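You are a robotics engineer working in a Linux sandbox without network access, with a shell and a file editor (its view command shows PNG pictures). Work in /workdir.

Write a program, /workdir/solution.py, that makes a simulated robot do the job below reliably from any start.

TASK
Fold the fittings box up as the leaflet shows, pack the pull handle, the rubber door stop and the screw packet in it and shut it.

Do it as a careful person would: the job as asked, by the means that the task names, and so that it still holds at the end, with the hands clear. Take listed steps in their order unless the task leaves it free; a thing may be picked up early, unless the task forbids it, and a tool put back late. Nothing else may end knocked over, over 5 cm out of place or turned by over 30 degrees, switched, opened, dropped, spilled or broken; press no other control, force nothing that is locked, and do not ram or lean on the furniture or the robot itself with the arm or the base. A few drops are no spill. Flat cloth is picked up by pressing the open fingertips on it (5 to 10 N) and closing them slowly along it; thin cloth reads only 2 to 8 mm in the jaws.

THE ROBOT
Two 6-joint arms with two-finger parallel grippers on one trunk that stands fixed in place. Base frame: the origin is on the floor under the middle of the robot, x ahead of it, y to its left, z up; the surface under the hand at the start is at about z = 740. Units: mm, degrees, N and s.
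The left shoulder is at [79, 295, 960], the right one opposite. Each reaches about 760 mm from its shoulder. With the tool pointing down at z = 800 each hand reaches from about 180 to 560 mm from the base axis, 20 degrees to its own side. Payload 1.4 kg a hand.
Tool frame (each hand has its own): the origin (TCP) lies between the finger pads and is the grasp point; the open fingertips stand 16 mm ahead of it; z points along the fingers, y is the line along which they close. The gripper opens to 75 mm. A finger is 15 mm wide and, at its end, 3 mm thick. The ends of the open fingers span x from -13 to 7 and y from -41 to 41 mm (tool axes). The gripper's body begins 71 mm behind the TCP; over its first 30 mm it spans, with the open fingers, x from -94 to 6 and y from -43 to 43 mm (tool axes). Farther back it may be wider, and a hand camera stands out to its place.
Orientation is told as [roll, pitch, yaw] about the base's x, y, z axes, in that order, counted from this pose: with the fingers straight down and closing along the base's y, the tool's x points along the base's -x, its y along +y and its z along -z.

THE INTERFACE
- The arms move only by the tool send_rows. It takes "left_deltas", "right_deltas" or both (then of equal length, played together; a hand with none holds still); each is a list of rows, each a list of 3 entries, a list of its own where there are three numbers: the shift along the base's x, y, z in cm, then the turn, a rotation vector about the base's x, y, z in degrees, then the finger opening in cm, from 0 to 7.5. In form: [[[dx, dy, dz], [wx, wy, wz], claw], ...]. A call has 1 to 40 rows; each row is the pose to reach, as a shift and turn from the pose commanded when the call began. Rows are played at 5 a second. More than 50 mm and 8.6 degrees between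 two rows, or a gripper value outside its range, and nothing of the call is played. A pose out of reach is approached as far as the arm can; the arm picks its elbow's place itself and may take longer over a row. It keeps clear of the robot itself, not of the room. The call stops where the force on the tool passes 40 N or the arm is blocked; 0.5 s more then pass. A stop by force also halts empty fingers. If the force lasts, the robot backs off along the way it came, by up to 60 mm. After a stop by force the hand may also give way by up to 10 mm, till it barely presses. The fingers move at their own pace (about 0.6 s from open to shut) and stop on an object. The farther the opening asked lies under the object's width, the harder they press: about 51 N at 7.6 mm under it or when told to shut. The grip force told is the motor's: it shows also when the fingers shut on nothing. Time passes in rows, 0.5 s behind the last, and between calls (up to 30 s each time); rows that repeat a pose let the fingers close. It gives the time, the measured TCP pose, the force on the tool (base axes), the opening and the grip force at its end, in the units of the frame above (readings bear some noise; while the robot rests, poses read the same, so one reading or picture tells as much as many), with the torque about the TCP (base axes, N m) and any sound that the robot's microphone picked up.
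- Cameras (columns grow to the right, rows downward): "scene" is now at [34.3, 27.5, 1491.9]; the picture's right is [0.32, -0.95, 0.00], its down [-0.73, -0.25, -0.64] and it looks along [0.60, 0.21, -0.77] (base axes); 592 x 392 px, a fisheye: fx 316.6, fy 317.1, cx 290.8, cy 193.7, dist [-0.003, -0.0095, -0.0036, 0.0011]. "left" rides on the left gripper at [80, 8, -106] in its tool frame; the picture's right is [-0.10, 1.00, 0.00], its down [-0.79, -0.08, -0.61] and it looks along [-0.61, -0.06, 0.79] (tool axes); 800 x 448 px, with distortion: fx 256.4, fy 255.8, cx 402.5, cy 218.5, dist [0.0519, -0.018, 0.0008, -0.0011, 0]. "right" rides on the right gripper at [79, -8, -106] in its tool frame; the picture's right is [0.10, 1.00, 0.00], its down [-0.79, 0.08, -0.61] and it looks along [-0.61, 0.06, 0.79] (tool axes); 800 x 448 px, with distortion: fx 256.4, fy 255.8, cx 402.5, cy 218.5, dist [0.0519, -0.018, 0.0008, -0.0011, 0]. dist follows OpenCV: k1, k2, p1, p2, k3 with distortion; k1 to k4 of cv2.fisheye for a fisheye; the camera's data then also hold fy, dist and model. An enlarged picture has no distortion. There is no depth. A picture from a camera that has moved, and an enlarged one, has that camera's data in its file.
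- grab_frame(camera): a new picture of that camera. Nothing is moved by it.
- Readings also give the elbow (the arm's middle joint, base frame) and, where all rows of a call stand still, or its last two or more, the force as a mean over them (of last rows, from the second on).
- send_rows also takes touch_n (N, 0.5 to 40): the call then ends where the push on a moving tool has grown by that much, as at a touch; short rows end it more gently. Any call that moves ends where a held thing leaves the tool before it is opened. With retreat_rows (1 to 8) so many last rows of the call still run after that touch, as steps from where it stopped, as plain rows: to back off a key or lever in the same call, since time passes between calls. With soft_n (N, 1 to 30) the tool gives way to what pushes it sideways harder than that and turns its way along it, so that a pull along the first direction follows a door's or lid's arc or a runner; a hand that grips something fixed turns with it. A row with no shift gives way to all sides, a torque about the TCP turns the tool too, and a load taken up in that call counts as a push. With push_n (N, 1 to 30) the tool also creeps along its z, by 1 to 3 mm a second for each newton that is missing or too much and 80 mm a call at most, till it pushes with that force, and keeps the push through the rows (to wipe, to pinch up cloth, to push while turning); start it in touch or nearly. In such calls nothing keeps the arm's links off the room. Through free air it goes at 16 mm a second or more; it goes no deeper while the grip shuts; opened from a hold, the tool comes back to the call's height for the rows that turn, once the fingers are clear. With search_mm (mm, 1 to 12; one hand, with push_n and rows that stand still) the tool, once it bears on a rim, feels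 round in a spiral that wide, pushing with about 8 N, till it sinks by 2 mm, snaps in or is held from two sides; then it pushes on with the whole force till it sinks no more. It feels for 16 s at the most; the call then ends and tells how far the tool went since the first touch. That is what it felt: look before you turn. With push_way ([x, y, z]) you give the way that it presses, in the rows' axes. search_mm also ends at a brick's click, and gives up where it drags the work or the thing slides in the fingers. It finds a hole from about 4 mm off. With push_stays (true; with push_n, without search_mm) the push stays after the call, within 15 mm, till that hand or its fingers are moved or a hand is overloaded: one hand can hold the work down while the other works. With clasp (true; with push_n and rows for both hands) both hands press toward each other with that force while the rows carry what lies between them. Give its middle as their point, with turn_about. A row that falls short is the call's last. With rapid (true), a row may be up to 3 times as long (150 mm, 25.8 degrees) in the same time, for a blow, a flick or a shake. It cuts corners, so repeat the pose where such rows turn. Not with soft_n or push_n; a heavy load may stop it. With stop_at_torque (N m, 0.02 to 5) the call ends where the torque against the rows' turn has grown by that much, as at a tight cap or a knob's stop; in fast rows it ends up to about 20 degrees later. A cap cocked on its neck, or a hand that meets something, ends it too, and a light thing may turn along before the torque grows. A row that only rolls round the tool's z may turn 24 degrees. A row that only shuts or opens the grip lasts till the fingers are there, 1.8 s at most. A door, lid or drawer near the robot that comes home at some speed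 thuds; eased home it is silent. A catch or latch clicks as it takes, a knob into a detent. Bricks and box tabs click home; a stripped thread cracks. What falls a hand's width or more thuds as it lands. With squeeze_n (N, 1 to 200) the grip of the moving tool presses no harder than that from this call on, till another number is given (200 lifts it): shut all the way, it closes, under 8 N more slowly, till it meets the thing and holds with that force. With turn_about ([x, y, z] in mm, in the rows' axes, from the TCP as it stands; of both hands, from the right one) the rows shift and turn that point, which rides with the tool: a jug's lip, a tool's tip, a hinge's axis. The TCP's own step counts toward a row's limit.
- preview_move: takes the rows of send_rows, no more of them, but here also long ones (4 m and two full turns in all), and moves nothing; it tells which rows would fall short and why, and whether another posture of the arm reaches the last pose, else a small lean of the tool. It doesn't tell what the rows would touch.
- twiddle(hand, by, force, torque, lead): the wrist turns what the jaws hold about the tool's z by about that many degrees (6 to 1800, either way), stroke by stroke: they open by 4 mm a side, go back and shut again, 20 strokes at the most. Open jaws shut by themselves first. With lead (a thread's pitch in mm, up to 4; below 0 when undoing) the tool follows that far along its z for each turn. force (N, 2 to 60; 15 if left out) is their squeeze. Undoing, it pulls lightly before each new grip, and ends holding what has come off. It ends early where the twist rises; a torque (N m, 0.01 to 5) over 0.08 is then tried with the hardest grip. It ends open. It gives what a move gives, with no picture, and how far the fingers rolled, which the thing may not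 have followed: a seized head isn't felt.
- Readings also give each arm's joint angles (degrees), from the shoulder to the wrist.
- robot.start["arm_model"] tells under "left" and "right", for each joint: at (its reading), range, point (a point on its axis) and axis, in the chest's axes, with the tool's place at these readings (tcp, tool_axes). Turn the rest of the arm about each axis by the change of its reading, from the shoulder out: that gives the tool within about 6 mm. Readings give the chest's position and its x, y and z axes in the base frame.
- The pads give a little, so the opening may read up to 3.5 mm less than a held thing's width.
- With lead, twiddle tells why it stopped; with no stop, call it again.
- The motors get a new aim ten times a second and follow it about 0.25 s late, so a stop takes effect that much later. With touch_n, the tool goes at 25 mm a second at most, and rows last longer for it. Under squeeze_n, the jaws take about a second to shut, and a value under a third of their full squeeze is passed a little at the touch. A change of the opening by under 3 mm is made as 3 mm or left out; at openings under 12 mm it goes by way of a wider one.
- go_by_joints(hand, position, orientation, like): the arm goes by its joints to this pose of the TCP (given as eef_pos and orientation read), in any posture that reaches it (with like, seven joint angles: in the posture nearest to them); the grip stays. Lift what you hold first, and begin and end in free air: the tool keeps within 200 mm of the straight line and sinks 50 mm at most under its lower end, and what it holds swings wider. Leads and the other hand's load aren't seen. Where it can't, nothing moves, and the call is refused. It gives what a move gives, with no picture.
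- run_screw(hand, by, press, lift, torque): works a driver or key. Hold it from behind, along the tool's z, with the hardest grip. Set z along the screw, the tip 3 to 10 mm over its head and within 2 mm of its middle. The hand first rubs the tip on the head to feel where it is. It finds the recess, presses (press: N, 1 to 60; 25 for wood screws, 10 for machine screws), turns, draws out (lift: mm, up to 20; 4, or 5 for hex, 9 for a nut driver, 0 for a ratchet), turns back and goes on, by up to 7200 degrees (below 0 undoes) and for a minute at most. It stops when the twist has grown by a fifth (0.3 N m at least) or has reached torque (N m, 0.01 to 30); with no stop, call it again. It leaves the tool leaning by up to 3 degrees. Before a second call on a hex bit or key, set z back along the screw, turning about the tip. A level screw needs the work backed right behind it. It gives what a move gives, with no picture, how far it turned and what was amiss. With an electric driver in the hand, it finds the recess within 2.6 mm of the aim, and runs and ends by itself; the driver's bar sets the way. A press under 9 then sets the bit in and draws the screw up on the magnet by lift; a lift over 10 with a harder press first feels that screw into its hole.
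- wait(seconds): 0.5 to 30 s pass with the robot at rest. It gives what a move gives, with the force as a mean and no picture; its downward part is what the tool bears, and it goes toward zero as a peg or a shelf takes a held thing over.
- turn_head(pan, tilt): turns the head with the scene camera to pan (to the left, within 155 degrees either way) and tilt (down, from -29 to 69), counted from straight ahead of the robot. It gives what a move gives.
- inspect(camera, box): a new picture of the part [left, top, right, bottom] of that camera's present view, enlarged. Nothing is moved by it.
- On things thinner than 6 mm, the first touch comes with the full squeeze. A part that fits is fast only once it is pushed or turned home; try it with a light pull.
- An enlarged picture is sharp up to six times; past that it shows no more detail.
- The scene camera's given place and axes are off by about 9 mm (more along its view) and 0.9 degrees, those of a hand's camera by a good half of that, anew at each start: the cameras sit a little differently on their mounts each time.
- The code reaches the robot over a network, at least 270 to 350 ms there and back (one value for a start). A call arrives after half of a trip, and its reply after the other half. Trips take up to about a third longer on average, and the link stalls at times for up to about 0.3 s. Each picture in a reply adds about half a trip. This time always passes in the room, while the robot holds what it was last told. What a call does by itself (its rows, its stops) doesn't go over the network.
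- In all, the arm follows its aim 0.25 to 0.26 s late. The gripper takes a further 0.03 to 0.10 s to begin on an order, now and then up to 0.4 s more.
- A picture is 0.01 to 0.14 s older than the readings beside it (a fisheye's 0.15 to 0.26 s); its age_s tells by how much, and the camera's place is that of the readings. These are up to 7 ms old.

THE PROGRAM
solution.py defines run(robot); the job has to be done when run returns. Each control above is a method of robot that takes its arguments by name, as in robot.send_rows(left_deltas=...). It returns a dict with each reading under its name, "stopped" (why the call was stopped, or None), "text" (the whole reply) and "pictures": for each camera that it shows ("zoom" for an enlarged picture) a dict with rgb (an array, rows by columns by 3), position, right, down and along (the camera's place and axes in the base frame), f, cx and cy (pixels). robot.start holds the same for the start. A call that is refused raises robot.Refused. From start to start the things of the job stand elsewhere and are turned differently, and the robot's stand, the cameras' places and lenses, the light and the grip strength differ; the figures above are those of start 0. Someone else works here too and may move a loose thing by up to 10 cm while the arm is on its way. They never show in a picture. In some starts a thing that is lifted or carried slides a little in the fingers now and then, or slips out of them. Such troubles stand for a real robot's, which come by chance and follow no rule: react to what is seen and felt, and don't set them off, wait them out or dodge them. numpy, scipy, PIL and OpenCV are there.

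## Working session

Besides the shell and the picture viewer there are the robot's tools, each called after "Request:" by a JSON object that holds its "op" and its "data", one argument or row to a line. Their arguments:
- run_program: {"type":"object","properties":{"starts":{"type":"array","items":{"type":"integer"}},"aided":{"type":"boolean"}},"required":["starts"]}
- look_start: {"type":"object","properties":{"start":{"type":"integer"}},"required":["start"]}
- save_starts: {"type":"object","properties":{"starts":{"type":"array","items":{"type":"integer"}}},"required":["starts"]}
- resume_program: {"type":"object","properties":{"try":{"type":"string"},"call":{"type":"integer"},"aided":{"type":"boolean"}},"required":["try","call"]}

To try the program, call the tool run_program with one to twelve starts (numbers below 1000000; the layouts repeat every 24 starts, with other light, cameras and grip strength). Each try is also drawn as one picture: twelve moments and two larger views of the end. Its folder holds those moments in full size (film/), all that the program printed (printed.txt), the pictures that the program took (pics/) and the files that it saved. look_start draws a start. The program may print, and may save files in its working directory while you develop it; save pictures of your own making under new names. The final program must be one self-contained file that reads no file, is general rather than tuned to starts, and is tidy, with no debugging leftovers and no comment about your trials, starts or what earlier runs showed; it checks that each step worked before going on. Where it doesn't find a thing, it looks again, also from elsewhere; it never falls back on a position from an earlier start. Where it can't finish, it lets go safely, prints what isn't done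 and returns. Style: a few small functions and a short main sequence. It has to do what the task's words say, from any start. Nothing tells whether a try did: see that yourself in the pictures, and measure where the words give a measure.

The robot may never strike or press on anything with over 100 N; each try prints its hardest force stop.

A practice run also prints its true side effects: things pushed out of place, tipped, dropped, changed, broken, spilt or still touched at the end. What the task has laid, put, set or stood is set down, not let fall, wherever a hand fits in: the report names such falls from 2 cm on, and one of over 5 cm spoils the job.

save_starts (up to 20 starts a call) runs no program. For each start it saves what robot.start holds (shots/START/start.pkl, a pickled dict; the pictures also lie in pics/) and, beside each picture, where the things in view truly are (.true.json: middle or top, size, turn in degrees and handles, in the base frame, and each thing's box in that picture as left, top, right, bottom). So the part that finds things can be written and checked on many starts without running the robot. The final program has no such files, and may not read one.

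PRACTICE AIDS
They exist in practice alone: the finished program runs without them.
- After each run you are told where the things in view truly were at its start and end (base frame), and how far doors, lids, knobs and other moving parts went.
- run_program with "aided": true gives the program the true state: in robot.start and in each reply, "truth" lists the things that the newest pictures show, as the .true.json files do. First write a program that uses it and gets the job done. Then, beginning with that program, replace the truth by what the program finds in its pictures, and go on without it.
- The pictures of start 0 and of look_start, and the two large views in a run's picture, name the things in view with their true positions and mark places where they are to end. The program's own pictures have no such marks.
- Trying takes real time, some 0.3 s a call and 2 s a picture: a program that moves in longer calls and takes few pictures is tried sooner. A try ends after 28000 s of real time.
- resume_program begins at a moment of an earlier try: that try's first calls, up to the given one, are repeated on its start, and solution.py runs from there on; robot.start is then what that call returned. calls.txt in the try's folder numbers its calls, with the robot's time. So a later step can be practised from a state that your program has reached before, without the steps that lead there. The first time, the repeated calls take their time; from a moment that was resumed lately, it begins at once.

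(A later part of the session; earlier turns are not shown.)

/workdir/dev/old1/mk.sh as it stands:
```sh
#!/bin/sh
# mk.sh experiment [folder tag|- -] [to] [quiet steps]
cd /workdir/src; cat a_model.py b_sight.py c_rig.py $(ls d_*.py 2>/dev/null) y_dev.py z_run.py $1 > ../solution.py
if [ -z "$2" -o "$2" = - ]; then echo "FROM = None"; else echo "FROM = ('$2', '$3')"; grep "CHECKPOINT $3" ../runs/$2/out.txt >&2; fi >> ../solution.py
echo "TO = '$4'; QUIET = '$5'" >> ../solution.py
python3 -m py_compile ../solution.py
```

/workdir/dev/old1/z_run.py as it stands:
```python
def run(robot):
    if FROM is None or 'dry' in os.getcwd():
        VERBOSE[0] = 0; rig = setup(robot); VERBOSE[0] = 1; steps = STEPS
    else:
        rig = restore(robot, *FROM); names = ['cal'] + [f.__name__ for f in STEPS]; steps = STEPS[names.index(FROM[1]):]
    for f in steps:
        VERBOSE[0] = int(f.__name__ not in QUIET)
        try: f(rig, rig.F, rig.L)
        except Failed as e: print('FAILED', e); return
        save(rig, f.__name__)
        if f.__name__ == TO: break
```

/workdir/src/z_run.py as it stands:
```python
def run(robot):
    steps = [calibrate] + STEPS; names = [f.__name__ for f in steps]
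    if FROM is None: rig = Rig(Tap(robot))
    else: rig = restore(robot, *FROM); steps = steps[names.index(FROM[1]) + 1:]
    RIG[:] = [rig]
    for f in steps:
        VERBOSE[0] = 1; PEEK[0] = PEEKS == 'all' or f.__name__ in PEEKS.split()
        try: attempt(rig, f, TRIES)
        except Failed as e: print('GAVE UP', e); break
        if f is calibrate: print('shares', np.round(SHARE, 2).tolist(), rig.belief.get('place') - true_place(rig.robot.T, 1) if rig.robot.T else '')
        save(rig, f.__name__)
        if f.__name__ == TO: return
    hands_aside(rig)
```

```bash
cd /workdir; ls; ls src; wc -l src/*.py; cat src/g_shut.py; cat mk.sh
```

```text
__pycache__
coll.py
dev
dry.py
e.py
ed.py
fr.py
last.sh
lay.py
m.png
m0.png
m1.png
mk.sh
mont.py
mq.py
mv.py
off.py
pics
q.py
runs
seg.sh
shots
solution.py
src
start0
summ.py
t1.py
t2.py
t3.py
t4.py
t5.py
t6.py
t7.py
t8.py
t9.py
v.py
a_model.py
b_sight.py
c_rig.py
d_look.py
e_things.py
f_fold.py
g_shut.py
x_main.py
y_dev.py
z_run.py
  207 src/a_model.py
  338 src/b_sight.py
  198 src/c_rig.py
  150 src/d_look.py
  187 src/e_things.py
  304 src/f_fold.py
   74 src/g_shut.py
   36 src/x_main.py
  120 src/y_dev.py
   13 src/z_run.py
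 1627 total


# ---------------------------------------------------------------- shutting

TUCKED = [{"back": back, "lid": slope - back, "flap": 268 - slope} for back in (75, 80, 85, 90) for slope in range(168, 185, 2)]


def cupped(lid, reach, down=0, ahead=0):
    """One finger on the lid, so far from its crease, and the other where it props the back wall."""
    at, _ = on_panel("lid", [-10, 125.6 + reach, -2], {"back": 90, "lid": lid})
    lean = np.degrees(np.arccos((79 - at[1]) / 72))
    return key(at, 180, (0, -lean), 72, -36, (0, -ahead, -down))


def forked(v, z, gap, ahead=0, down=0):
    """The upper of two fingers that lie one over the other: it bends the flap till the lower meets the front wall."""
    return key((-10, v, z), 180, (0, 55), gap, gap / 2, (0, ahead, -down))


def bring_lid_over(rig):
    """Swings the lid over the box while the other hand bears on the front wall."""
    front, back = rig.hands()
    rig.move({front: [key((0, -60, 115), 92, (0, 48), 60, 0), key((0, -60, 63))]})
    rig.move({front: [key((0, -60, 52)), key(force=-12 * Z)]}, 12)
    look(rig)
    wall, lid = rig.angle("back"), rig.angle("lid")
    stages = between(("back", "lid", "push"), (wall - 15, lid, 0), (88, max(lid, 8), 1), (90, 44, 1.5), (90, 60, 1.5))
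    path = [on_lid(**stage, reach=112) for stage in stages]
    rig.move({back: [key((-10, 345, 150), 180, (0, -30), 0, 0), key((-10, 300, 65), lean=(0, -52))]})
    rig.move({back: path + [key(force=-2 * Z)]}, 18)
    peek(rig, front)


def tuck_flap(rig):
    """Takes the lid over by its flap, pushes that in over the front wall and draws it down behind it."""
    front, back = rig.hands()
    over, on = (on_panel("flap", [0, 296, -2], {"back": 90, "lid": lid, "flap": rig.angle("flap")})[0][1:] for lid in (48, 64))
    rig.move({front: [key((0, -60, 60)), key((0, -125, 68)), forked(-135, 140, 45), forked(on[0], over[1], 45)]}, 25)
    peek(rig, front)
    rig.move({front: [forked(*on, 45, 0.5, 2)]}, 12)
    peek(rig, front)
    rig.move({back: [on_lid(90, 45, 100, 0), key((-10, 65, 110), gap=72, pad=0), key((-10, 72, 50))]}, 25)
    rig.move({back: [cupped(60, 48)]}, 12)
    peek(rig, front)
    for fork, cup in ((forked(-52, 80, 45, 6, 2), cupped(60, 48, 0, 5)), (forked(-52, 66, 45, 6, 4), cupped(62, 50, 0, 5)),
                      (forked(-58, 58, 35, 7, 4), cupped(74, 60, 2, 7)), (forked(-63, 53, 26, 7, 4), cupped(82, 62, 5, 7))):
        rig.move({front: [fork], back: [cup]}, 10, hold=1)
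        peek(rig, front)
    rig.move({front: [forked(-72, 59, 26), forked(-95, 80, 26)], back: [cupped(86, 62, 6, 2)]}, 12)
    peek(rig, front)


def press_lid(rig, push):
    front, back = rig.hands()
    rig.move({front: [key((-10, -52, 95), 180, (0, 35), 0, 0)]}, 25)
    rig.move({front: [key((-10, -52, 48), force=-push * Z)]}, 12, hold=2)
    peek(rig, front)


def shut(rig):
    front, back = rig.hands()
    ajar = [{**folds, "flap": rig.angle("flap")} for folds in OPEN]
    bring_lid_over(rig)
    tuck_flap(rig)
    press_lid(rig, 6)
    rig.move({back: [cupped(91, 62, 6, 7)]}, 12, hold=2)
    peek(rig, front)
    for hand in (back, front):
        make_way(rig, hand)
        peek(rig, "scene")
    rig.robot.wait(seconds=20)
    look(rig, TUCKED + ajar)
    if rig.angle("back") + rig.angle("lid") < 177:
        raise Failed("the lid is not shut")
#!/bin/sh
# [PEEK="steps"|all] [ADOPT=1] [TRIES=n] [EXP=file] mk.sh [folder tag|- -] [to]
cd /workdir/src; cat [a-z]_*.py $EXP > ../solution.py
if [ -z "$1" -o "$1" = - ]; then echo "FROM = None"; else echo "FROM = ('$1', '$2')"; grep "CHECKPOINT $2" ../runs/$1_*/out.txt >&2; fi >> ../solution.py
echo "TO = '$3'; PEEKS = '$PEEK'; ADOPT = ${ADOPT:-0}; TRIES = ${TRIES:-3}" >> ../solution.py
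python3 -m py_compile ../solution.py
```

```bash
cd /workdir; cat src/a_model.py src/c_rig.py
```

```text
import re
from collections import namedtuple
from itertools import product

import cv2
import numpy as np
from scipy.ndimage import map_coordinates
from scipy.spatial.transform import Rotation

TABLE = 740.0
X, Y, Z = np.eye(3)


class Failed(Exception):
    """A step could not be done."""


def turn(vector):
    """Rotation matrix of a rotation vector in degrees."""
    return cv2.Rodrigues(np.radians(np.asarray(vector, float)))[0]


def turn_of(matrix):
    return Rotation.from_matrix(matrix).as_rotvec(degrees=True)


def unit(vectors):
    return vectors / (np.linalg.norm(vectors, axis=-1, keepdims=True) + 1e-9)


# ---------------------------------------------------------------- the arms

SIDE = {"left": 1, "right": -1}
DOWN = np.diag([-1.0, 1.0, -1.0])
TIP = np.array([3.0, 0.0, 16.0])
LINKS = np.array([[21, 0, 0], [0, 0, 264], [-60, 0, 245], [0.9, 0, 73.6], [0, 0, 0], [44, 0, 166.6]])
AXES = np.array([Z, Y, Y, Y, X, Z])
MASS = np.array([0, 1.47, 0.98, 0.47, 0.2, 0.8])
STIFFNESS = np.array([80, 80, 80, 10, 10, 10.0])
FRICTION = np.array([0.45, 0.48, 0.45, 1.17, 1.1, 1.0])


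def shoulder(hand):
    return np.array([60, 300 * SIDE[hand], 960.0])


def chain(hand, q):
    """The joints' places (the TCP last), their axes, and the tool's axes."""
    frame, points, axes = np.eye(3), [shoulder(hand)], []
    for angle, axis, link in zip(q, AXES, LINKS):
        frame = frame @ turn(axis * angle)
        axes.append(frame @ axis)
        points.append(points[-1] + frame @ link)
    return np.array(points), np.array(axes), frame


def tool_pose(hand, q):
    points, _, frame = chain(hand, q)
    return points[-1], frame


def joint_angles(hand, tcp, frame):
    wrist = tcp - frame @ LINKS[5] - shoulder(hand)
    swing = np.degrees(np.arctan2(wrist[1], wrist[0]))
    back = turn(-swing * Z)
    pitch, yaw, roll = Rotation.from_matrix(back @ frame).as_euler("YXZ", degrees=True)
    pitch %= 360
    x, _, z = back @ wrist - LINKS[0] - turn(pitch * Y) @ LINKS[3]
    upper, fore, span = LINKS[1, 2], np.linalg.norm(LINKS[2]), np.hypot(x, z)
    bend = np.arccos(np.clip((span**2 - upper**2 - fore**2) / (2 * upper * fore), -1, 1))
    lift = np.degrees(np.arctan2(x, z) - np.arctan2(fore * np.sin(bend), upper + fore * np.cos(bend)))
    elbow = np.degrees(bend + np.arctan2(-LINKS[2, 0], LINKS[2, 2]))
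    return np.array([swing, lift, elbow, pitch - lift - elbow, yaw, roll])


def levers(hand, q, point):
    """Metres that a point on the tool goes per radian of each joint."""
    points, axes, _ = chain(hand, q)
    return np.cross(axes, point - points[:-1]) / 1000


def weight_torques(hand, q):
    points, axes, _ = chain(hand, q)
    middles = (points[:-1] + points[1:]) / 2
    moments = [MASS[i:] @ (middles[i:] - points[i]) for i in range(6)]
    return (np.cross(moments, -0.00981 * Z) * axes).sum(1)


def read_joints(reply, hand):
    frame = Rotation.from_euler("xyz", reply[hand + "_orientation"], degrees=True).as_matrix() @ DOWN
    return joint_angles(hand, np.array(reply[hand + "_eef_pos"]), frame)


# ---------------------------------------------------------------- the blank
# Box axes: u across the blank, away from the robot; v along it, toward the lid; z up from the table.

CARD = 3.0


def whole(*half):
    return list(half) + [(-u, v) for u, v in half[::-1]]


# name: (parent, a point on its crease, the way from the crease into the panel, outline)
PANELS = {
    "base": (None, None, None, whole((101.5, -76.5), (101.5, 76.5))),
    "front": ("base", (0, -76.5), -Y, whole((103, -125.7), (103, -76.5))),
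    "top": ("front", (0, -125.7), -Y, whole((99, -132.6), (99, -125.7))),
    "inner": ("top", (0, -132.6), -Y,
              whole((38, -178), (39, -181), (71, -181), (72, -178), (96.5, -178), (99, -132.6))),
    "back": ("base", (0, 76.5), Y, whole((103, 76.5), (103, 125.6))),
    "lid": ("back", (0, 125.6), Y, whole((97.5, 125.6), (97.5, 268.5))),
    "flap": ("lid", (0, 268.5), Y, whole((92, 268.5), (81, 310))),
}
for _name, _s in (("far", 1), ("near", -1)):
    for _part, _parent, (_u, _v), _way, _outline in (
        (" side", "base", (101.5, 0), _s * X, [(101.5, -73.3), (150.5, -73.3), (150.5, 73.3), (101.5, 73.3)]),
        (" front ear", _name + " side", (126, -73.3), -Y,
         [(104, -73.3), (104, -131), (138, -131), (147.5, -113), (147.5, -73.3)]),
        (" back ear", _name + " side", (126, 73.3), Y,
         [(104, 73.3), (149, 73.3), (149, 111), (139, 131), (104, 131)]),
        (" wing", "lid", (96.9, 212), _s * X,
         [(96.9, 133), (105, 134), (117, 143), (129, 159), (138, 178), (138, 247.5), (96.9, 262.5)]),
    ):
        PANELS[_name + _part] = (_parent, (_s * _u, _v), _way, [(_s * u, v) for u, v in _outline[::_s]])
CREASES = list(PANELS)[1:]


def fold(angles):
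    """For each panel, the turn and shift that take it from the flat blank to the folded box."""
    placed = {"base": (np.eye(3), np.zeros(3))}
    for name in CREASES:
        parent, crease, way, _ = PANELS[name]
        frame, shift = placed[parent]
        pivot = np.array([*crease, CARD / 2])
        bent = frame @ turn(np.cross(way, Z) * angles.get(name, 0))
        placed[name] = (bent, shift + (frame - bent) @ pivot)
    return placed


def on_panels(placed, flat, numbers):
    frames, shifts = (np.array(a)[numbers] for a in zip(*placed.values()))
    return np.einsum("nij,nj->ni", frames, flat) + shifts


def hangs_on(name, names):
    return name is not None and (name in names or hangs_on(PANELS[name][0], names))


def rim_points(spacing=6):
    """Points along the panels' outlines: the panel's number, the point, the way out, and if it is off the crease."""
    rim = []
    for number, (_, _, way, outline) in enumerate(PANELS.values()):
        corners = np.c_[outline, np.full(len(outline), CARD / 2)]
        for a, b in zip(corners, np.roll(corners, -1, 0)):
            count, out = int(np.linalg.norm(b - a) / spacing), unit(np.cross(b - a, Z))
            rim += [(number, a + (b - a) * (k + 0.5) / count, out, way is None or out @ way > -0.99) for k in range(count)]
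    return [np.array(column) for column in zip(*rim)]


RIM_PANEL, RIM_POINT, RIM_OUT, RIM_FREE = rim_points()


def rim_of(names):
    return np.array([hangs_on(name, names) for name in PANELS])[RIM_PANEL]


def within(outline, points):
    a = np.array(outline, float)[:, None] - points[:, :2]
    b = np.roll(a, -1, 0)
    crossed = (a[..., 1] > 0) != (b[..., 1] > 0)
    ahead = (a[..., 0] * b[..., 1] > a[..., 1] * b[..., 0]) == (b[..., 1] > 0)
    return (crossed & ahead).sum(0) % 2 == 1


def panel_seen(placed, eye, points, before=-np.inf):
    """The number of the panel that the eye sees toward each point, at least so far before it, or -1."""
    nearest, seen = 1 - before / np.linalg.norm(points - eye, axis=1), np.full(len(points), -1)
    for number, (name, (frame, shift)) in enumerate(placed.items()):
        start, rays = (eye - shift) @ frame, (points - eye) @ frame
        depth = (CARD / 2 - start[2]) / (rays[:, 2] + 1e-9)
        hit = (depth > 0) & (depth < nearest) & within(PANELS[name][3], start + rays * depth[:, None])
        nearest[hit], seen[hit] = depth[hit], number
    return seen


# ---------------------------------------------------------------- the things

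def block(length, width, *heights):
    return np.array(list(product((-length / 2, length / 2), (-width / 2, width / 2), heights)))


def rings(*sizes):
    return np.array([turn(angle * Z) @ (radius, 0, height) for radius, height in sizes for angle in range(0, 360, 30)])


# size: length and width; parts: solids that show more (1) or less (-1) of its colour than what is round them;
# grips: the width in the jaws for each heading of the hand; place: where it goes in the box
Thing = namedtuple("Thing", "size parts grips place")
THINGS = {
    "pull handle": Thing((112, 16), [(block(112, 16, 21), 1)], {0: 16}, (0, 40)),
    "rubber door stop": Thing((38, 38), [(rings((19, 0), (19, 13), (13, 20)), 1), (rings((5.5, 21)), -1)],
                              dict.fromkeys(range(0, 180, 15), 38), (-48, -15)),
    "screw packet": Thing((60, 40), [(block(60, 40, 0, 20), 1)], {0: 40, 90: 60}, (18, -15)),
}


# ---------------------------------------------------------------- moving

AT, HEAD, LEAN, GAP, PAD, FORCE = slice(0, 3), 3, slice(4, 6), 6, 7, slice(8, 11)


def key(at=None, head=None, lean=None, gap=None, pad=None, force=(0, 0, 0)):
    """A waypoint in box axes; what is left out stays as it is.

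    at: the place of the fingertips' middle, or of the point that lies pad mm from it along the tool's y;
    head: the heading of the hand's camera side; lean: degrees that the fingers point toward u and v;
    force: what the fingertip is to press with."""
    values = np.full(11, np.nan)
    for index, value in ((AT, at), (HEAD, head), (LEAN, lean), (GAP, gap), (PAD, pad), (FORCE, force)):
        if value is not None:
            values[index] = value
    return values


def attitude(head, lean):
    return turn([lean[1], -lean[0], 0]) @ turn((head - 180) * Z) @ DOWN


def head_and_lean(frame):
    lean = unit(frame[:2, 2]) * np.degrees(np.arccos(np.clip(-frame[2, 2], -1, 1)))
    side = turn([-lean[1], lean[0], 0]) @ frame[:, 0]
    return np.degrees(np.arctan2(side[1], side[0])) % 360, lean


def pace(ways, speed):
    """Rows along waypoints (waypoint, hand, value) that start, round corners and end gently."""
    legs = (np.diff(ways, axis=0) * [1, 1, 1, 3.5, 5, 5, 0.3, 1, 2, 2, 2])
    marks = np.r_[0, np.cumsum(np.linalg.norm(legs, axis=2).max(1) + 0.01)]
    bends = np.linalg.norm(np.diff(unit(legs.reshape(len(legs), -1)), axis=0), axis=1)
    allowed = np.r_[4, 6 / (bends + 0.01), 1]
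    gone = [0]
    while gone[-1] < marks[-1] or len(gone) % 10 != 1:
        limit = np.sqrt(allowed**2 + np.where(marks > gone[-1], 14, 28) * abs(marks - gone[-1])).min()
        gone.append(gone[-1] + min(speed, limit) / 10)
    rows = np.apply_along_axis(lambda values: np.interp(gone[10::10], marks, values), 0, ways)
    rows[..., GAP] = ways[np.minimum(np.searchsorted(marks, gone[10::10]), len(ways) - 1), :, GAP]
    return rows


def allowed(hand, q):
    """The nearest angles that keep within the joints' ranges and ahead of the trunk."""
    tcp, frame = tool_pose(hand, q)
    short = max(228 - tcp[0], 172 - tcp[0] - 85 * frame[0, 0])
    if short > 0 and tcp[2] < TABLE + 90:
        lever = levers(hand, q, tcp + frame @ TIP) @ X
        q = q + np.degrees(lever / STIFFNESS * short / 1000 / (lever**2 @ (1 / STIFFNESS)))
    return np.clip(q, [-150, -90, 17, -86, -86, -116], [150, 110, 170, 86, 86, 116])


class Rig:
    """The robot, moved in box axes with its friction, softness and reading errors made up for."""

    def __init__(self, robot):
        self.robot, self.reply, self.belief = robot, robot.start, Belief((0, 0, 0), 1)
        self.overview, self.adrift = None, set()
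        self.command = {hand: read_joints(self.reply, hand) for hand in SIDE}
        self.aim = dict(self.command)
        self.ways = {hand: np.zeros(6) for hand in SIDE}
        self.last = {hand: key(gap=self.reply[hand + "_finger_gap"], pad=0) for hand in SIDE}

    def as_key(self, hand, q, gap, pad):
        origin, axes = self.belief.frame()
        tcp, frame = tool_pose(hand, q + self.belief.joint_error(hand, q, self.ways[hand]))
        frame = axes.T @ frame * [1, self.belief.mirror, 1]
        at = (tcp - origin) @ axes + frame @ (TIP + pad * Y)
        return key(at, *head_and_lean(frame), gap, pad, self.last[hand][FORCE])

    def base_key(self, point, frame, gap=None):
        """A waypoint that is given in the base frame."""
        frame = self.belief.frame()[1].T @ frame * [1, self.belief.mirror, 1]
        return key(self.belief.to_box(point), *head_and_lean(frame), gap, 0)

    def hands(self):
        """The hand on the side of the front wall, and the one on the side of the lid."""
        return ("right", "left")[::self.belief.mirror]

    def angle(self, name):
        return self.belief.angles()[name]

    def pinning(self):
        return [hand for hand in SIDE if self.last[hand][FORCE].any()]

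    def gap(self, hand):
        return self.reply[hand + "_finger_gap"]

    def where(self, hand, pad=None):
        """Where the fingertip has got to."""
        pad = self.last[hand][PAD] if pad is None else pad
        return self.as_key(hand, read_joints(self.reply, hand), self.gap(hand), pad)[AT]

    def motor_aim(self, hand, row):
        """The motor angles of a row, and how much more they need to press with its force."""
        origin, axes = self.belief.frame()
        frame, point = axes @ attitude(row[HEAD], row[LEAN]), origin + axes @ row[AT]
        q = joint_angles(hand, point - frame @ (TIP + row[PAD] * Y), frame * [1, self.belief.mirror, 1])
        lever = levers(hand, q, point)
        press = lever @ axes @ row[FORCE] / STIFFNESS
        press /= max(1, np.linalg.norm(press @ lever) / 0.128)
        return q - self.belief.joint_error(hand, q, self.ways[hand]), np.degrees(press)

    def move(self, ways, speed=40, hold=0, **options):
        """Takes each hand of ways through its waypoints, all in step."""
        count, tracks = max(map(len, ways.values())), []
        for hand, keys in ways.items():
            pad = self.last[hand][PAD] if np.isnan(keys[0][PAD]) else keys[0][PAD]
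            track = [self.as_key(hand, self.aim[hand], self.last[hand][GAP], pad)]
            for waypoint in keys + keys[-1:] * (count - len(keys)):
                track.append(np.where(np.isnan(waypoint), track[-1], waypoint))
            tracks.append(track)
            self.aim[hand] = read_joints(self.reply, hand)
        rows = []
        for row in pace(np.swapaxes(tracks, 0, 1), speed):
            rows.append({})
            for hand, values in zip(ways, row):
                q, press = self.motor_aim(hand, values)
                self.ways[hand] = np.clip(self.ways[hand] + (q - self.aim[hand]) / 0.1, -1, 1)
                self.aim[hand], self.last[hand] = q, values
                load = weight_torques(hand, q)
                drag = (FRICTION + 0.14 * abs(load)) * self.ways[hand] - 0.033 * load
                rows[-1][hand] = np.r_[allowed(hand, q + press + drag), values[GAP]]
        self.play(rows + rows[-1:] * hold, options)
        for hand in self.adrift & set(ways) - set(self.pinning()):
            if self.last[hand][AT][2] > 44:
                self.settle(hand)

    def delta(self, hand, start, row):
        (p0, frame0), (p1, frame1) = tool_pose(hand, start), tool_pose(hand, row)
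        return [list((p1 - p0) / 10), list(turn_of(frame1 @ frame0.T)), float(np.clip(row[6] / 10, 0, 7.5))]

    def play(self, rows, options):
        fine = [{hand: np.r_[self.command[hand], row[6]] for hand, row in rows[0].items()}]
        for row in rows:
            before = fine[-1]
            steps = [self.delta(hand, before[hand], row[hand]) for hand in row]
            count = 1 + int(max(max(np.linalg.norm(s[0]) / 4.7, np.linalg.norm(s[1]) / 8.2) for s in steps))
            fine += [{hand: before[hand] + (row[hand] - before[hand]) * (k + 1) / count for hand in row}
                     for k in range(count)]
        batch = fine[1:41]
        deltas = {hand + "_deltas": [self.delta(hand, self.command[hand], row[hand]) for row in batch] for hand in batch[0]}
        self.reply = self.robot.send_rows(**deltas, **options)
        cut = re.search(r"(stopped in|out of reach.*?) row (\d+)(.*)", self.reply["text"])
        played = int(cut[2]) if cut else len(batch)
        self.command.update({hand: row[:6] for hand, row in fine[played].items()})
        rest = self.after_cut(cut[3], fine[played], fine[played + 1:]) if cut else fine[played + 1:]
        if rest:
            self.play(rest, {})

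    def after_cut(self, why, moved, rest):
        """Takes in that a call ended early; gives the rows to go on with, in which a pinning hand presses again."""
        self.adrift.update(SIDE)
        if not re.search(r"held thing left|short by [0-2]\.\d mm", why):
            rest = []
            for hand in moved:
                self.aim[hand], self.last[hand][FORCE] = read_joints(self.reply, hand), 0
                self.command[hand] = self.aim[hand]
        if "now the measured" in why:
            pins = {hand: np.r_[self.command[hand], self.last[hand][GAP]] for hand in self.pinning()}
            self.command = {hand: read_joints(self.reply, hand) for hand in SIDE}
            rest = [{**pins, **row} for row in rest or [{}] if pins or row]
        return rest

    def settle(self, hand):
        """After a call that was cut short, makes the robot's commanded pose the one that is reckoned with here."""
        tcp, frame = tool_pose(hand, self.command[hand])
        angles = Rotation.from_matrix(frame @ DOWN).as_euler("xyz", degrees=True)
        try:
            self.reply = self.robot.go_by_joints(hand=hand, position=tcp.tolist(), orientation=angles.tolist())
            self.adrift.discard(hand)
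        except self.robot.Refused:
            pass

    def insist(self, hand, way, most):
        """Pushes harder along way, up to most newtons, till the fingertip gets to its last waypoint."""
        for _ in range(4):
            goal, force = self.last[hand][AT], self.last[hand][FORCE]
            short = (goal - self.where(hand)) @ way
            if short < 3 or force @ way >= most:
                break
            self.move({hand: [key(goal, force=force + way * np.clip(short / 3, 1, 3))]}, 16)

    def shoot(self, name, middle=None, half=None):
        """A picture and what is known of the arms with it; the scene's may be enlarged round a spot on the table."""
        if middle is None:
            shot = self.robot.grab_frame(camera=name)["pictures"][name]
        else:
            corners = [[middle[0] + a, middle[1] + b, TABLE] for a in (-half, 0, half) for b in (-half, 0, half)]
            pixels = np.clip(project(self.overview, corners), 0, self.overview["rgb"].shape[1::-1])
            box = [int(value) for value in (*pixels.min(0), *pixels.max(0))]
            shot = self.robot.inspect(camera=name, box=box)["pictures"]["zoom"]
        return dict(shot, name=name, axes=np.array([shot[k] for k in ("right", "down", "along")]),
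                    joints={hand: (read_joints(self.reply, hand), self.ways[hand]) for hand in SIDE},
                    gaps={hand: self.gap(hand) for hand in SIDE}, **tones(shot["rgb"]))
```

```bash
cd /workdir; cat src/d_look.py src/x_main.py src/y_dev.py src/z_run.py
```

```text
# ---------------------------------------------------------------- finding the box

UPRIGHT = attitude(180, (0, 0))
# Place, heading and lean of the front hand and of the lid hand, from where their cameras look at the blank.
VIEWS = [(((-20, -130, 90), 265, (0, 5)), ((-20, 250, 90), 95, (0, -5))),
         (((-110, -50, 70), 180, (-10, 25)), ((-110, 190, 70), 180, (-10, -25))),
         (((20, -70, 55), 285, (-15, 0)), ((20, 230, 55), 75, (-15, 0))),
         (((-70, -110, 70), 240, (25, -10)), ((-70, 240, 70), 120, (25, 10))),
         (((-100, -60, 45), 135, (0, 0)), ((-80, 240, 45), 225, (0, 0))),
         (((-30, -200, 120), 250, (0, 15)), ((-30, 330, 120), 110, (0, -15)))]
OPEN = [{"back": back, "lid": lid} for back in range(0, 91, 3) for lid in range(-9, min(back + 12, 82), 3)]


def withdraw(rig, hand, *further):
    """Eases off and lifts a hand clear of the box."""
    at = rig.where(hand)
    rig.move({hand: [key(at + 3 * Z), key([*at[:2], max(90, at[2] + 10)]), *further]})


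def make_way(rig, hand):
    """Takes a hand to its end of the box, out of the head's view of it."""
    withdraw(rig, hand, key((0, -205 if hand == rig.hands()[0] else 335, 115), lean=(0, 0)))


def within_reach(rig, hand, point, frame=UPRIGHT, gap=None):
    """A waypoint in the base frame, with the fingers pointing outward as far as the arm needs to get there."""
    out = unit((point - shoulder(hand)) * (1, 1, 0))
    for lean in range(0, 40, 2):
        leaning = turn(np.cross(out, Z) * lean) @ frame
        q = joint_angles(hand, point - leaning @ TIP, leaning)
        if q[2] > 30 and q[3] < 83:
            break
    return rig.base_key(point, leaning, gap)


def above_shoulder(rig, hand, out=300):
    return within_reach(rig, hand, np.array([250, out * SIDE[hand], TABLE + 250]))


def hands_aside(rig):
    ways = {}
    for hand in SIDE:
        if rig.where(hand)[2] < 80:
            withdraw(rig, hand)
        if np.linalg.norm(rig.where(hand, 0) - above_shoulder(rig, hand, 470)[AT]) > 40:
            ways[hand] = [above_shoulder(rig, hand), above_shoulder(rig, hand, 470)]
    if ways:
        rig.move(ways)


def box_picture(rig):
    return rig.shoot("scene", rig.belief.to_base((0, 65, 0)), 280)


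def fit_box(rig, unsure=()):
    """Places the box by a new picture, which is given back if the box was found in it."""
    belief, shot, fits = rig.belief, dict(box_picture(rig), unsure=unsure), []
    index, before = belief.part["place"], belief.get("place")
    for reaches in ((24, 12, 6, 3), (7, 4, 3)):
        belief.reset(index, before, (15, 15, 4))
        fits.append((belief.update([shot], reaches), list(belief.get("place"))))
    share, place = max(fits)
    belief.reset(index, place if share > 0.55 else before, (15, 15, 4))
    return shot if share > 0.55 and belief.update([shot], (3,)) else None


def find_box(rig):
    """Finds the flat blank, and on which side its lid lies."""
    hands_aside(rig)
    for pan in (0, 20, -20):
        rig.robot.turn_head(pan=pan, tilt=62)
        rig.overview = rig.shoot("scene")
        score, place, mirror = max((*Belief((0, 0, 0), m).search_box(rig.overview, range(-90, 90, 5)), m) for m in (1, -1))
        rig.belief = Belief(place, mirror, rig.belief.search_brink(rig.overview))
        if score > 0.3 and fit_box(rig):
            return
    raise Failed("the box was not found")


def viewpoint(rig, hand, at, head, lean):
    point = np.clip(rig.belief.to_base(at), (270, -310, 0), (440, 310, np.inf))
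    out = (point - shoulder(hand)) * (1, 1, 0)
    point -= unit(out) * max(0, np.linalg.norm(out) - 410)
    return key(rig.belief.to_box(point), head - rig.belief.get("place")[2] * rig.belief.mirror, lean, 75, 0)


def calibrate(rig):
    """Learns the errors of the arms and cameras from pictures of the blank, whose shape is known."""
    find_box(rig)
    belief, looks = rig.belief, []
    rig.move({hand: [above_shoulder(rig, hand)] for hand in SIDE})
    for poses in VIEWS:
        rig.move({hand: [viewpoint(rig, hand, *pose)] for hand, pose in zip(rig.hands(), poses)}, hold=1)
        looks.append([rig.shoot(hand) for hand in SIDE])
    hands_aside(rig)
    for shots in zip(*looks):
        belief.learn_mount(shots)
    shares = [belief.update(shots, (40, 24, 12, 6, 3) if k < 2 else (16, 8, 4, 3)) for k, shots in enumerate(looks[::-1])]
    belief.fix_robot()
    before = belief.get("place")
    if min(shares) < 0.5 or not fit_box(rig) or abs(belief.get("place") - before).max() > 2:
        raise Failed("the pictures of the blank do not agree")


def look(rig, *choices):
    """Finds the box again; takes from each list of folds the one that the picture bears out best."""
    if rig.angle("back") > 8 and not choices:
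        choices = [OPEN]
    belief, unsure = rig.belief, [name for folds in choices for name in folds[0]]
    shot, pinned = fit_box(rig, unsure), rig.pinning()
    if not shot:
        hands_aside(rig)
        place = belief.search_box(rig.shoot("scene"), range(-60, 61, 4))[1]
        belief.reset(belief.part["place"], place, 1)
        shot = fit_box(rig, unsure)
    if not shot:
        raise Failed("the box is not to be seen in the shape it should have")
    for folds in choices:
        belief.set_folds(max(folds, key=lambda angles: belief.evidence(shot, angles)))
    if pinned and (not rig.pinning() or out_of_place(belief) > 2):
        raise Failed("the box did not stay where it was pinned")


def work_place(belief):
    """Where the box is folded: both hands reach its base, and one its lid."""
    return np.array([393, -85 * belief.mirror, 0])


def out_of_place(belief):
    return abs((belief.get("place") - work_place(belief)) / (10, 13, 4)).max()


def slide_box(rig):
    """Sets a fingertip on the base, and one on the lid while that lies flat, and draws the box to its work place."""
    belief, lowering, drawing, lifting = rig.belief, {}, {}, {}
    for hand, v in zip(rig.hands(), (-45, 195) if rig.angle("back") < 8 else (-45,)):
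        u = np.clip(370 - belief.to_base((0, v, 0))[0], -65, 35)
        ends = [belief.to_base((u, v, CARD)), work_place(belief) + (u, v * belief.mirror, TABLE + CARD)]
        start, end = (within_reach(rig, hand, point, gap=0) for point in ends)
        end[FORCE] = 4 * unit(end[AT] - start[AT]) - 6 * Z
        lowering[hand] = [within_reach(rig, hand, ends[0] + height * Z, gap=0) for height in (110, 20)]
        drawing[hand] = [start, key(force=-6 * Z), key(force=end[FORCE]), end]
        lifting[hand] = [key(force=-6 * Z), within_reach(rig, hand, ends[1] + 90 * Z)]
    rig.move({hand: [above_shoulder(rig, hand)] + keys for hand, keys in lowering.items()})
    rig.move(drawing, 10)
    rig.move(lifting)
    hands_aside(rig)
    look(rig)


# ---------------------------------------------------------------- the job

STEPS = [clear_table, place_box, fold_sides, fold_back_ears, fold_front_ears, fold_front, fold_wings, fold_flap,
         raise_back, pack, shut]


def let_go(rig):
    for hand in SIDE:
        if rig.where(hand)[2] < 80:
            make_way(rig, hand)


def attempt(rig, step, tries=3):
    """Does a step; when it fails, looks at the box, draws it back to its place and does what is left of the step."""
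    for done in range(tries):
        try:
            if done and step in STEPS[2:]:
                hands_aside(rig)
                look(rig)
                place_box(rig)
            return step(rig)
        except Failed:
            if done == tries - 1:
                raise
        finally:
            let_go(rig)


def run(robot):
    rig = Rig(robot)
    try:
        for step in [calibrate] + STEPS:
            attempt(rig, step)
    except (Failed, robot.Refused) as trouble:
        print(f"Not done from '{step.__name__}' on: {trouble}")
    hands_aside(rig)
# ---- development hooks
import sys, os, pickle, time, builtins, json
np.set_printoptions(suppress=True, precision=1, linewidth=220)
_out = None
def print(*a):
    global _out
    _out = _out or open('out.txt', 'w'); _out.write(' '.join(map(str, a)) + '\n'); _out.flush()
def startno(): return int(os.getcwd().split('start')[-1].split('_')[0])
class Tap:
    def __init__(s, robot, n=0): s._r = robot; s.n = n; s.start = robot.start; s.Refused = robot.Refused; s.T = {}; s.fresh = {}
    def __getattr__(s, name):
        def call(**kw):
            r = getattr(s._r, name)(**kw); s.n += 1
            if name in ('grab_frame', 'inspect') and r.get('truth'):
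                s.fresh = {t['name']: t for t in r['truth']}; s.T.update(s.fresh)
            if name in ('send_rows', 'go_by_joints'):
                extra = [l for l in r['text'].split('\n') if not l.startswith(('t:', 'left_', 'right_', 'chest', 'head', 'truth', 'stops so far')) and 'joints allow' not in l]
                if extra or r['stopped']: print('NOTE', s.n, [e[:260] for e in extra])
            return r
        return call
def true_name(n, mirror):
    n = n.replace('far', 'right' if mirror > 0 else 'left').replace('near', 'left' if mirror > 0 else 'right').replace('wing', 'lid wing')
    return 'fittings box ' + {'front': 'front wall', 'top': 'wall top', 'inner': 'inner wall', 'back': 'back wall', 'flap': 'lid flap'}.get(n, n)
def short(n): return ''.join(w[0] for w in n.split()) if ' ' in n else n
def true_place(T, mirror):
    b = T['fittings box']; yaw = (b['yaw'] + 90) % 180 - 90
    return np.array([*b['centre'][:2], yaw])
def true_angles(T, mirror): return {n: T[true_name(n, mirror)]['now'] for n in CREASES if true_name(n, mirror) in T}
_allowed = allowed; _warn = [0]
def allowed(hand, q):
    c = _allowed(hand, q); s = RIG and RIG[0]
    if s and sys._getframe(1).f_code.co_name == 'move' and abs(c - q).max() > .5 and _warn[0] != s.robot.n: _warn[0] = s.robot.n; print('CLIP', s.robot.n + 1, hand, q)
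    return c
_S = np.array([[0, 0, 7, 3, 4], [0, -12, -5, -43, 19], [0, -96, 15, -72, 10], [0, -88, -54, -89, 14], [0, -11, 13, -81, 16], [0, -18, -19, -89, 8], [0, -38, -3, -127, 6], [0, 85, -2, -117, 9], [0, 32, 4, -119, 2], [1, 2, -8, -25, 39], [1, 30, -3, -4, 28], [1, -65, -11, 1, 29], [2, -2, 7, 0, 65], [2, -1, 2, -60, 33], [2, 0, 0, -130, 35]], float)
def clearance(qs):
    C = []
    for h, sg in SIDE.items():
        q = qs[h]; p, a, R = chain(h, q); f = _S[:, 0].astype(int)
        Rs = np.array([R, turn(q[0] * Z) @ turn(sum(q[1:4]) * Y), turn(q[0] * Z) @ turn(sum(q[1:3]) * Y)])
        C.append(p[[-1, 4, 3]][f] + np.einsum('kij,kj->ki', Rs[f], _S[:, 1:4] * [1, sg, 1]))
    return (np.linalg.norm(C[0][:, None] - C[1], axis=2) - _S[:, 4][:, None] - _S[:, 4]).min()
_play = Rig.play
def play(s, rows, options):
    c = min(clearance({**s.command, **r}) for r in rows)
    if c < 25: print('CLOSE', s.robot.n + 1, round(c))
    return _play(s, rows, options)
Rig.play = play
_move = Rig.move
def move(s, ways, *a, **kw):
    r = _move(s, ways, *a, **kw)
    for h in ways:
        k = s.last[h]; F = np.array(s.reply[h + '_force']) @ s.belief.frame()[1]
        pickle.dump((s.robot.n, h, s.aim[h], s.command[h], read_joints(s.reply, h), s.ways[h], k, r), open('moves.pkl', 'ab'))
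        if VERBOSE[0]: print(f"{s.robot.n} {h[0]} at={k[AT].round()} o={k[3:6].round()+0} d={(s.where(h) - k[AT]).round()+0} f={k[FORCE].round()+0} F={0-F.round()} g={s.gap(h):.0f}".replace('. ', ' ').replace('.]', ']').replace('  ', ' ').replace('  ', ' ').replace('[ ', '').replace('[', '').replace(']', ''))
    return r
Rig.move = move; VERBOSE = [1]
_shoot = Rig.shoot
def shoot(s, name, *a, **kw):
    shot = _shoot(s, name, *a, **kw); os.makedirs('shots', exist_ok=True)
    pickle.dump({**{k: v for k, v in shot.items() if k not in ('brown', 'rgb', 'slope', 'fluting')}, 'png': cv2.imencode('.png', shot['rgb'])[1], 'T': s.robot.fresh, 'n': s.robot.n, 'x': s.belief.x.copy(), 'mirror': s.belief.mirror, 'args': a}, open(f'shots/{s.robot.n:03d}.pkl', 'wb'))
    return shot
Rig.shoot = shoot
TOLD = {}
def tell(rig, tag=''):
    T = rig.robot.fresh; m = rig.belief.mirror
    N = {short(n): a for n, a in true_angles(T, m).items()}
    if 'fittings box' in T: N.update(zip(('x', 'y', 'yaw', 'tilt'), [*true_place(T, m), T['fittings box']['tilt']]))
    N = {n: a for n, a in N.items() if abs(a - TOLD.get(n, 0)) > 1.6}; TOLD.update(N)
    print('   T', rig.robot.n, ' '.join(f'{n}={a:.0f}' for n, a in N.items()), tag)
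def peek(rig, cam):
    if PEEK[0]: rig.shoot(cam); tell(rig)
PEEK = [0]
_look = look
def look(rig, *choices):
    B = rig.belief; names = [n for c in choices for n in c[0]]
    try: _look(rig, *choices)
    except Failed as e:
        print('LOOKFAIL', e)
        raise
    pickle.dump((rig.robot.n, choices), open('looks.pkl', 'ab'))
    T = rig.robot.fresh; A = true_angles(T, B.mirror)
    tag = '| saw ' + ' '.join(f'{short(n)}={rig.angle(n):.0f}' + (f'({A[n]:.0f})' if abs(A.get(n, rig.angle(n)) - rig.angle(n)) > 3 else '') for n in names) + f' fit {SHARE[-1]:.2f}'
    tell(rig, tag + (f" err {B.get('place') - true_place(T, B.mirror)}" if 'fittings box' in T else f" at {B.get('place')}"))
    if ADOPT:
        B.set_folds({n: A[n] for n in names if n in A})
        if 'front' in names and A.get('front', 0) > 84 and A.get('top', 0) + A.get('inner', 99) > 165: B.set_folds(LOCKED)
_update = Belief.update; SHARE = []
def update(s, *a): SHARE.append(_update(s, *a)); return SHARE[-1]
Belief.update = update
_search = Belief.search_thing; _check = Belief.check_thing; RIG = []; SCORES = {}
def search_thing(s, shot, name, spots):
    r = _search(s, shot, name, spots); SCORES.setdefault(name, []).extend(r); return r
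def check_thing(s, shot, name, place):
    r = _check(s, shot, name, place)
    if RIG: print('   near', name[:6], f'{r[0]:.2f}', r[1].round()); pickle.dump((RIG[0].robot.n, name, place), open('checks.pkl', 'ab'))
    return r
Belief.search_thing = search_thing; Belief.check_thing = check_thing
_find = find_things; FOUND = {}
def find_things(rig, *a):
    SCORES.clear(); f = _find(rig, *a); T = rig.robot.T; o = []
    for n, p in f.items():
        if np.linalg.norm(p[:2] - FOUND.get(n, 0)) > 4:
            M = np.array(SCORES[n]); d = np.linalg.norm(M[:, 1:3] - p[:2], axis=1)
            o.append(f"{n[:4]} {p.round().astype(int).tolist()} {M[d < 9, 0].max():.2f}/{M[d > 70, 0].max():.2f}" + (f" e{np.linalg.norm(p[:2] - T[n]['centre'][:2]):.0f}" if n in T else ''))
        FOUND[n] = p[:2]
    print('   found', rig.robot.n, *o)
    return f
_pick = pick_up
def pick_up(rig, table, name, place):
    g = _pick(rig, table, name, place)
    print('PICK', rig.robot.n, name, g and f'cost {g.cost:.0f} pitch {g.pitch} gap {rig.gap(g.hand):.0f}'); return g
def save(rig, tag):
    d = {k: v for k, v in rig.__dict__.items() if k not in ('robot', 'reply', 'belief')}
    pickle.dump((d, rig.belief.__dict__, rig.robot.n), open(f'ck_{tag}.pkl', 'wb')); print('CHECKPOINT', tag, rig.robot.n, f"t={rig.reply['t']:.0f}")
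def restore(robot, folder, tag):
    d, b, n = pickle.load(open(f'/workdir/runs/{folder}_start{startno()}/ck_{tag}.pkl', 'rb'))
    rig = Rig(Tap(robot, n)); rig.__dict__.update(d); rig.belief = Belief([0, 0, 0], 1); rig.belief.__dict__.update(b)
    return rig
class Failed(Exception):
    def __init__(s, m): super().__init__(m); print('FAILED', RIG and RIG[0].robot.n, m, np.round(SHARE[-8:], 2).tolist() if 'agree' in m else '')
def run(robot):
    steps = [calibrate] + STEPS; names = [f.__name__ for f in steps]
    if FROM is None: rig = Rig(Tap(robot))
    else: rig = restore(robot, *FROM); steps = steps[names.index(FROM[1]) + 1:]
    RIG[:] = [rig]
    for f in steps:
        VERBOSE[0] = 1; PEEK[0] = PEEKS == 'all' or f.__name__ in PEEKS.split()
        try: attempt(rig, f, TRIES)
        except Failed as e: print('GAVE UP', e); break
        if f is calibrate: print('shares', np.round(SHARE, 2).tolist(), rig.belief.get('place') - true_place(rig.robot.T, 1) if rig.robot.T else '')
        save(rig, f.__name__)
        if f.__name__ == TO: return
    hands_aside(rig)
```

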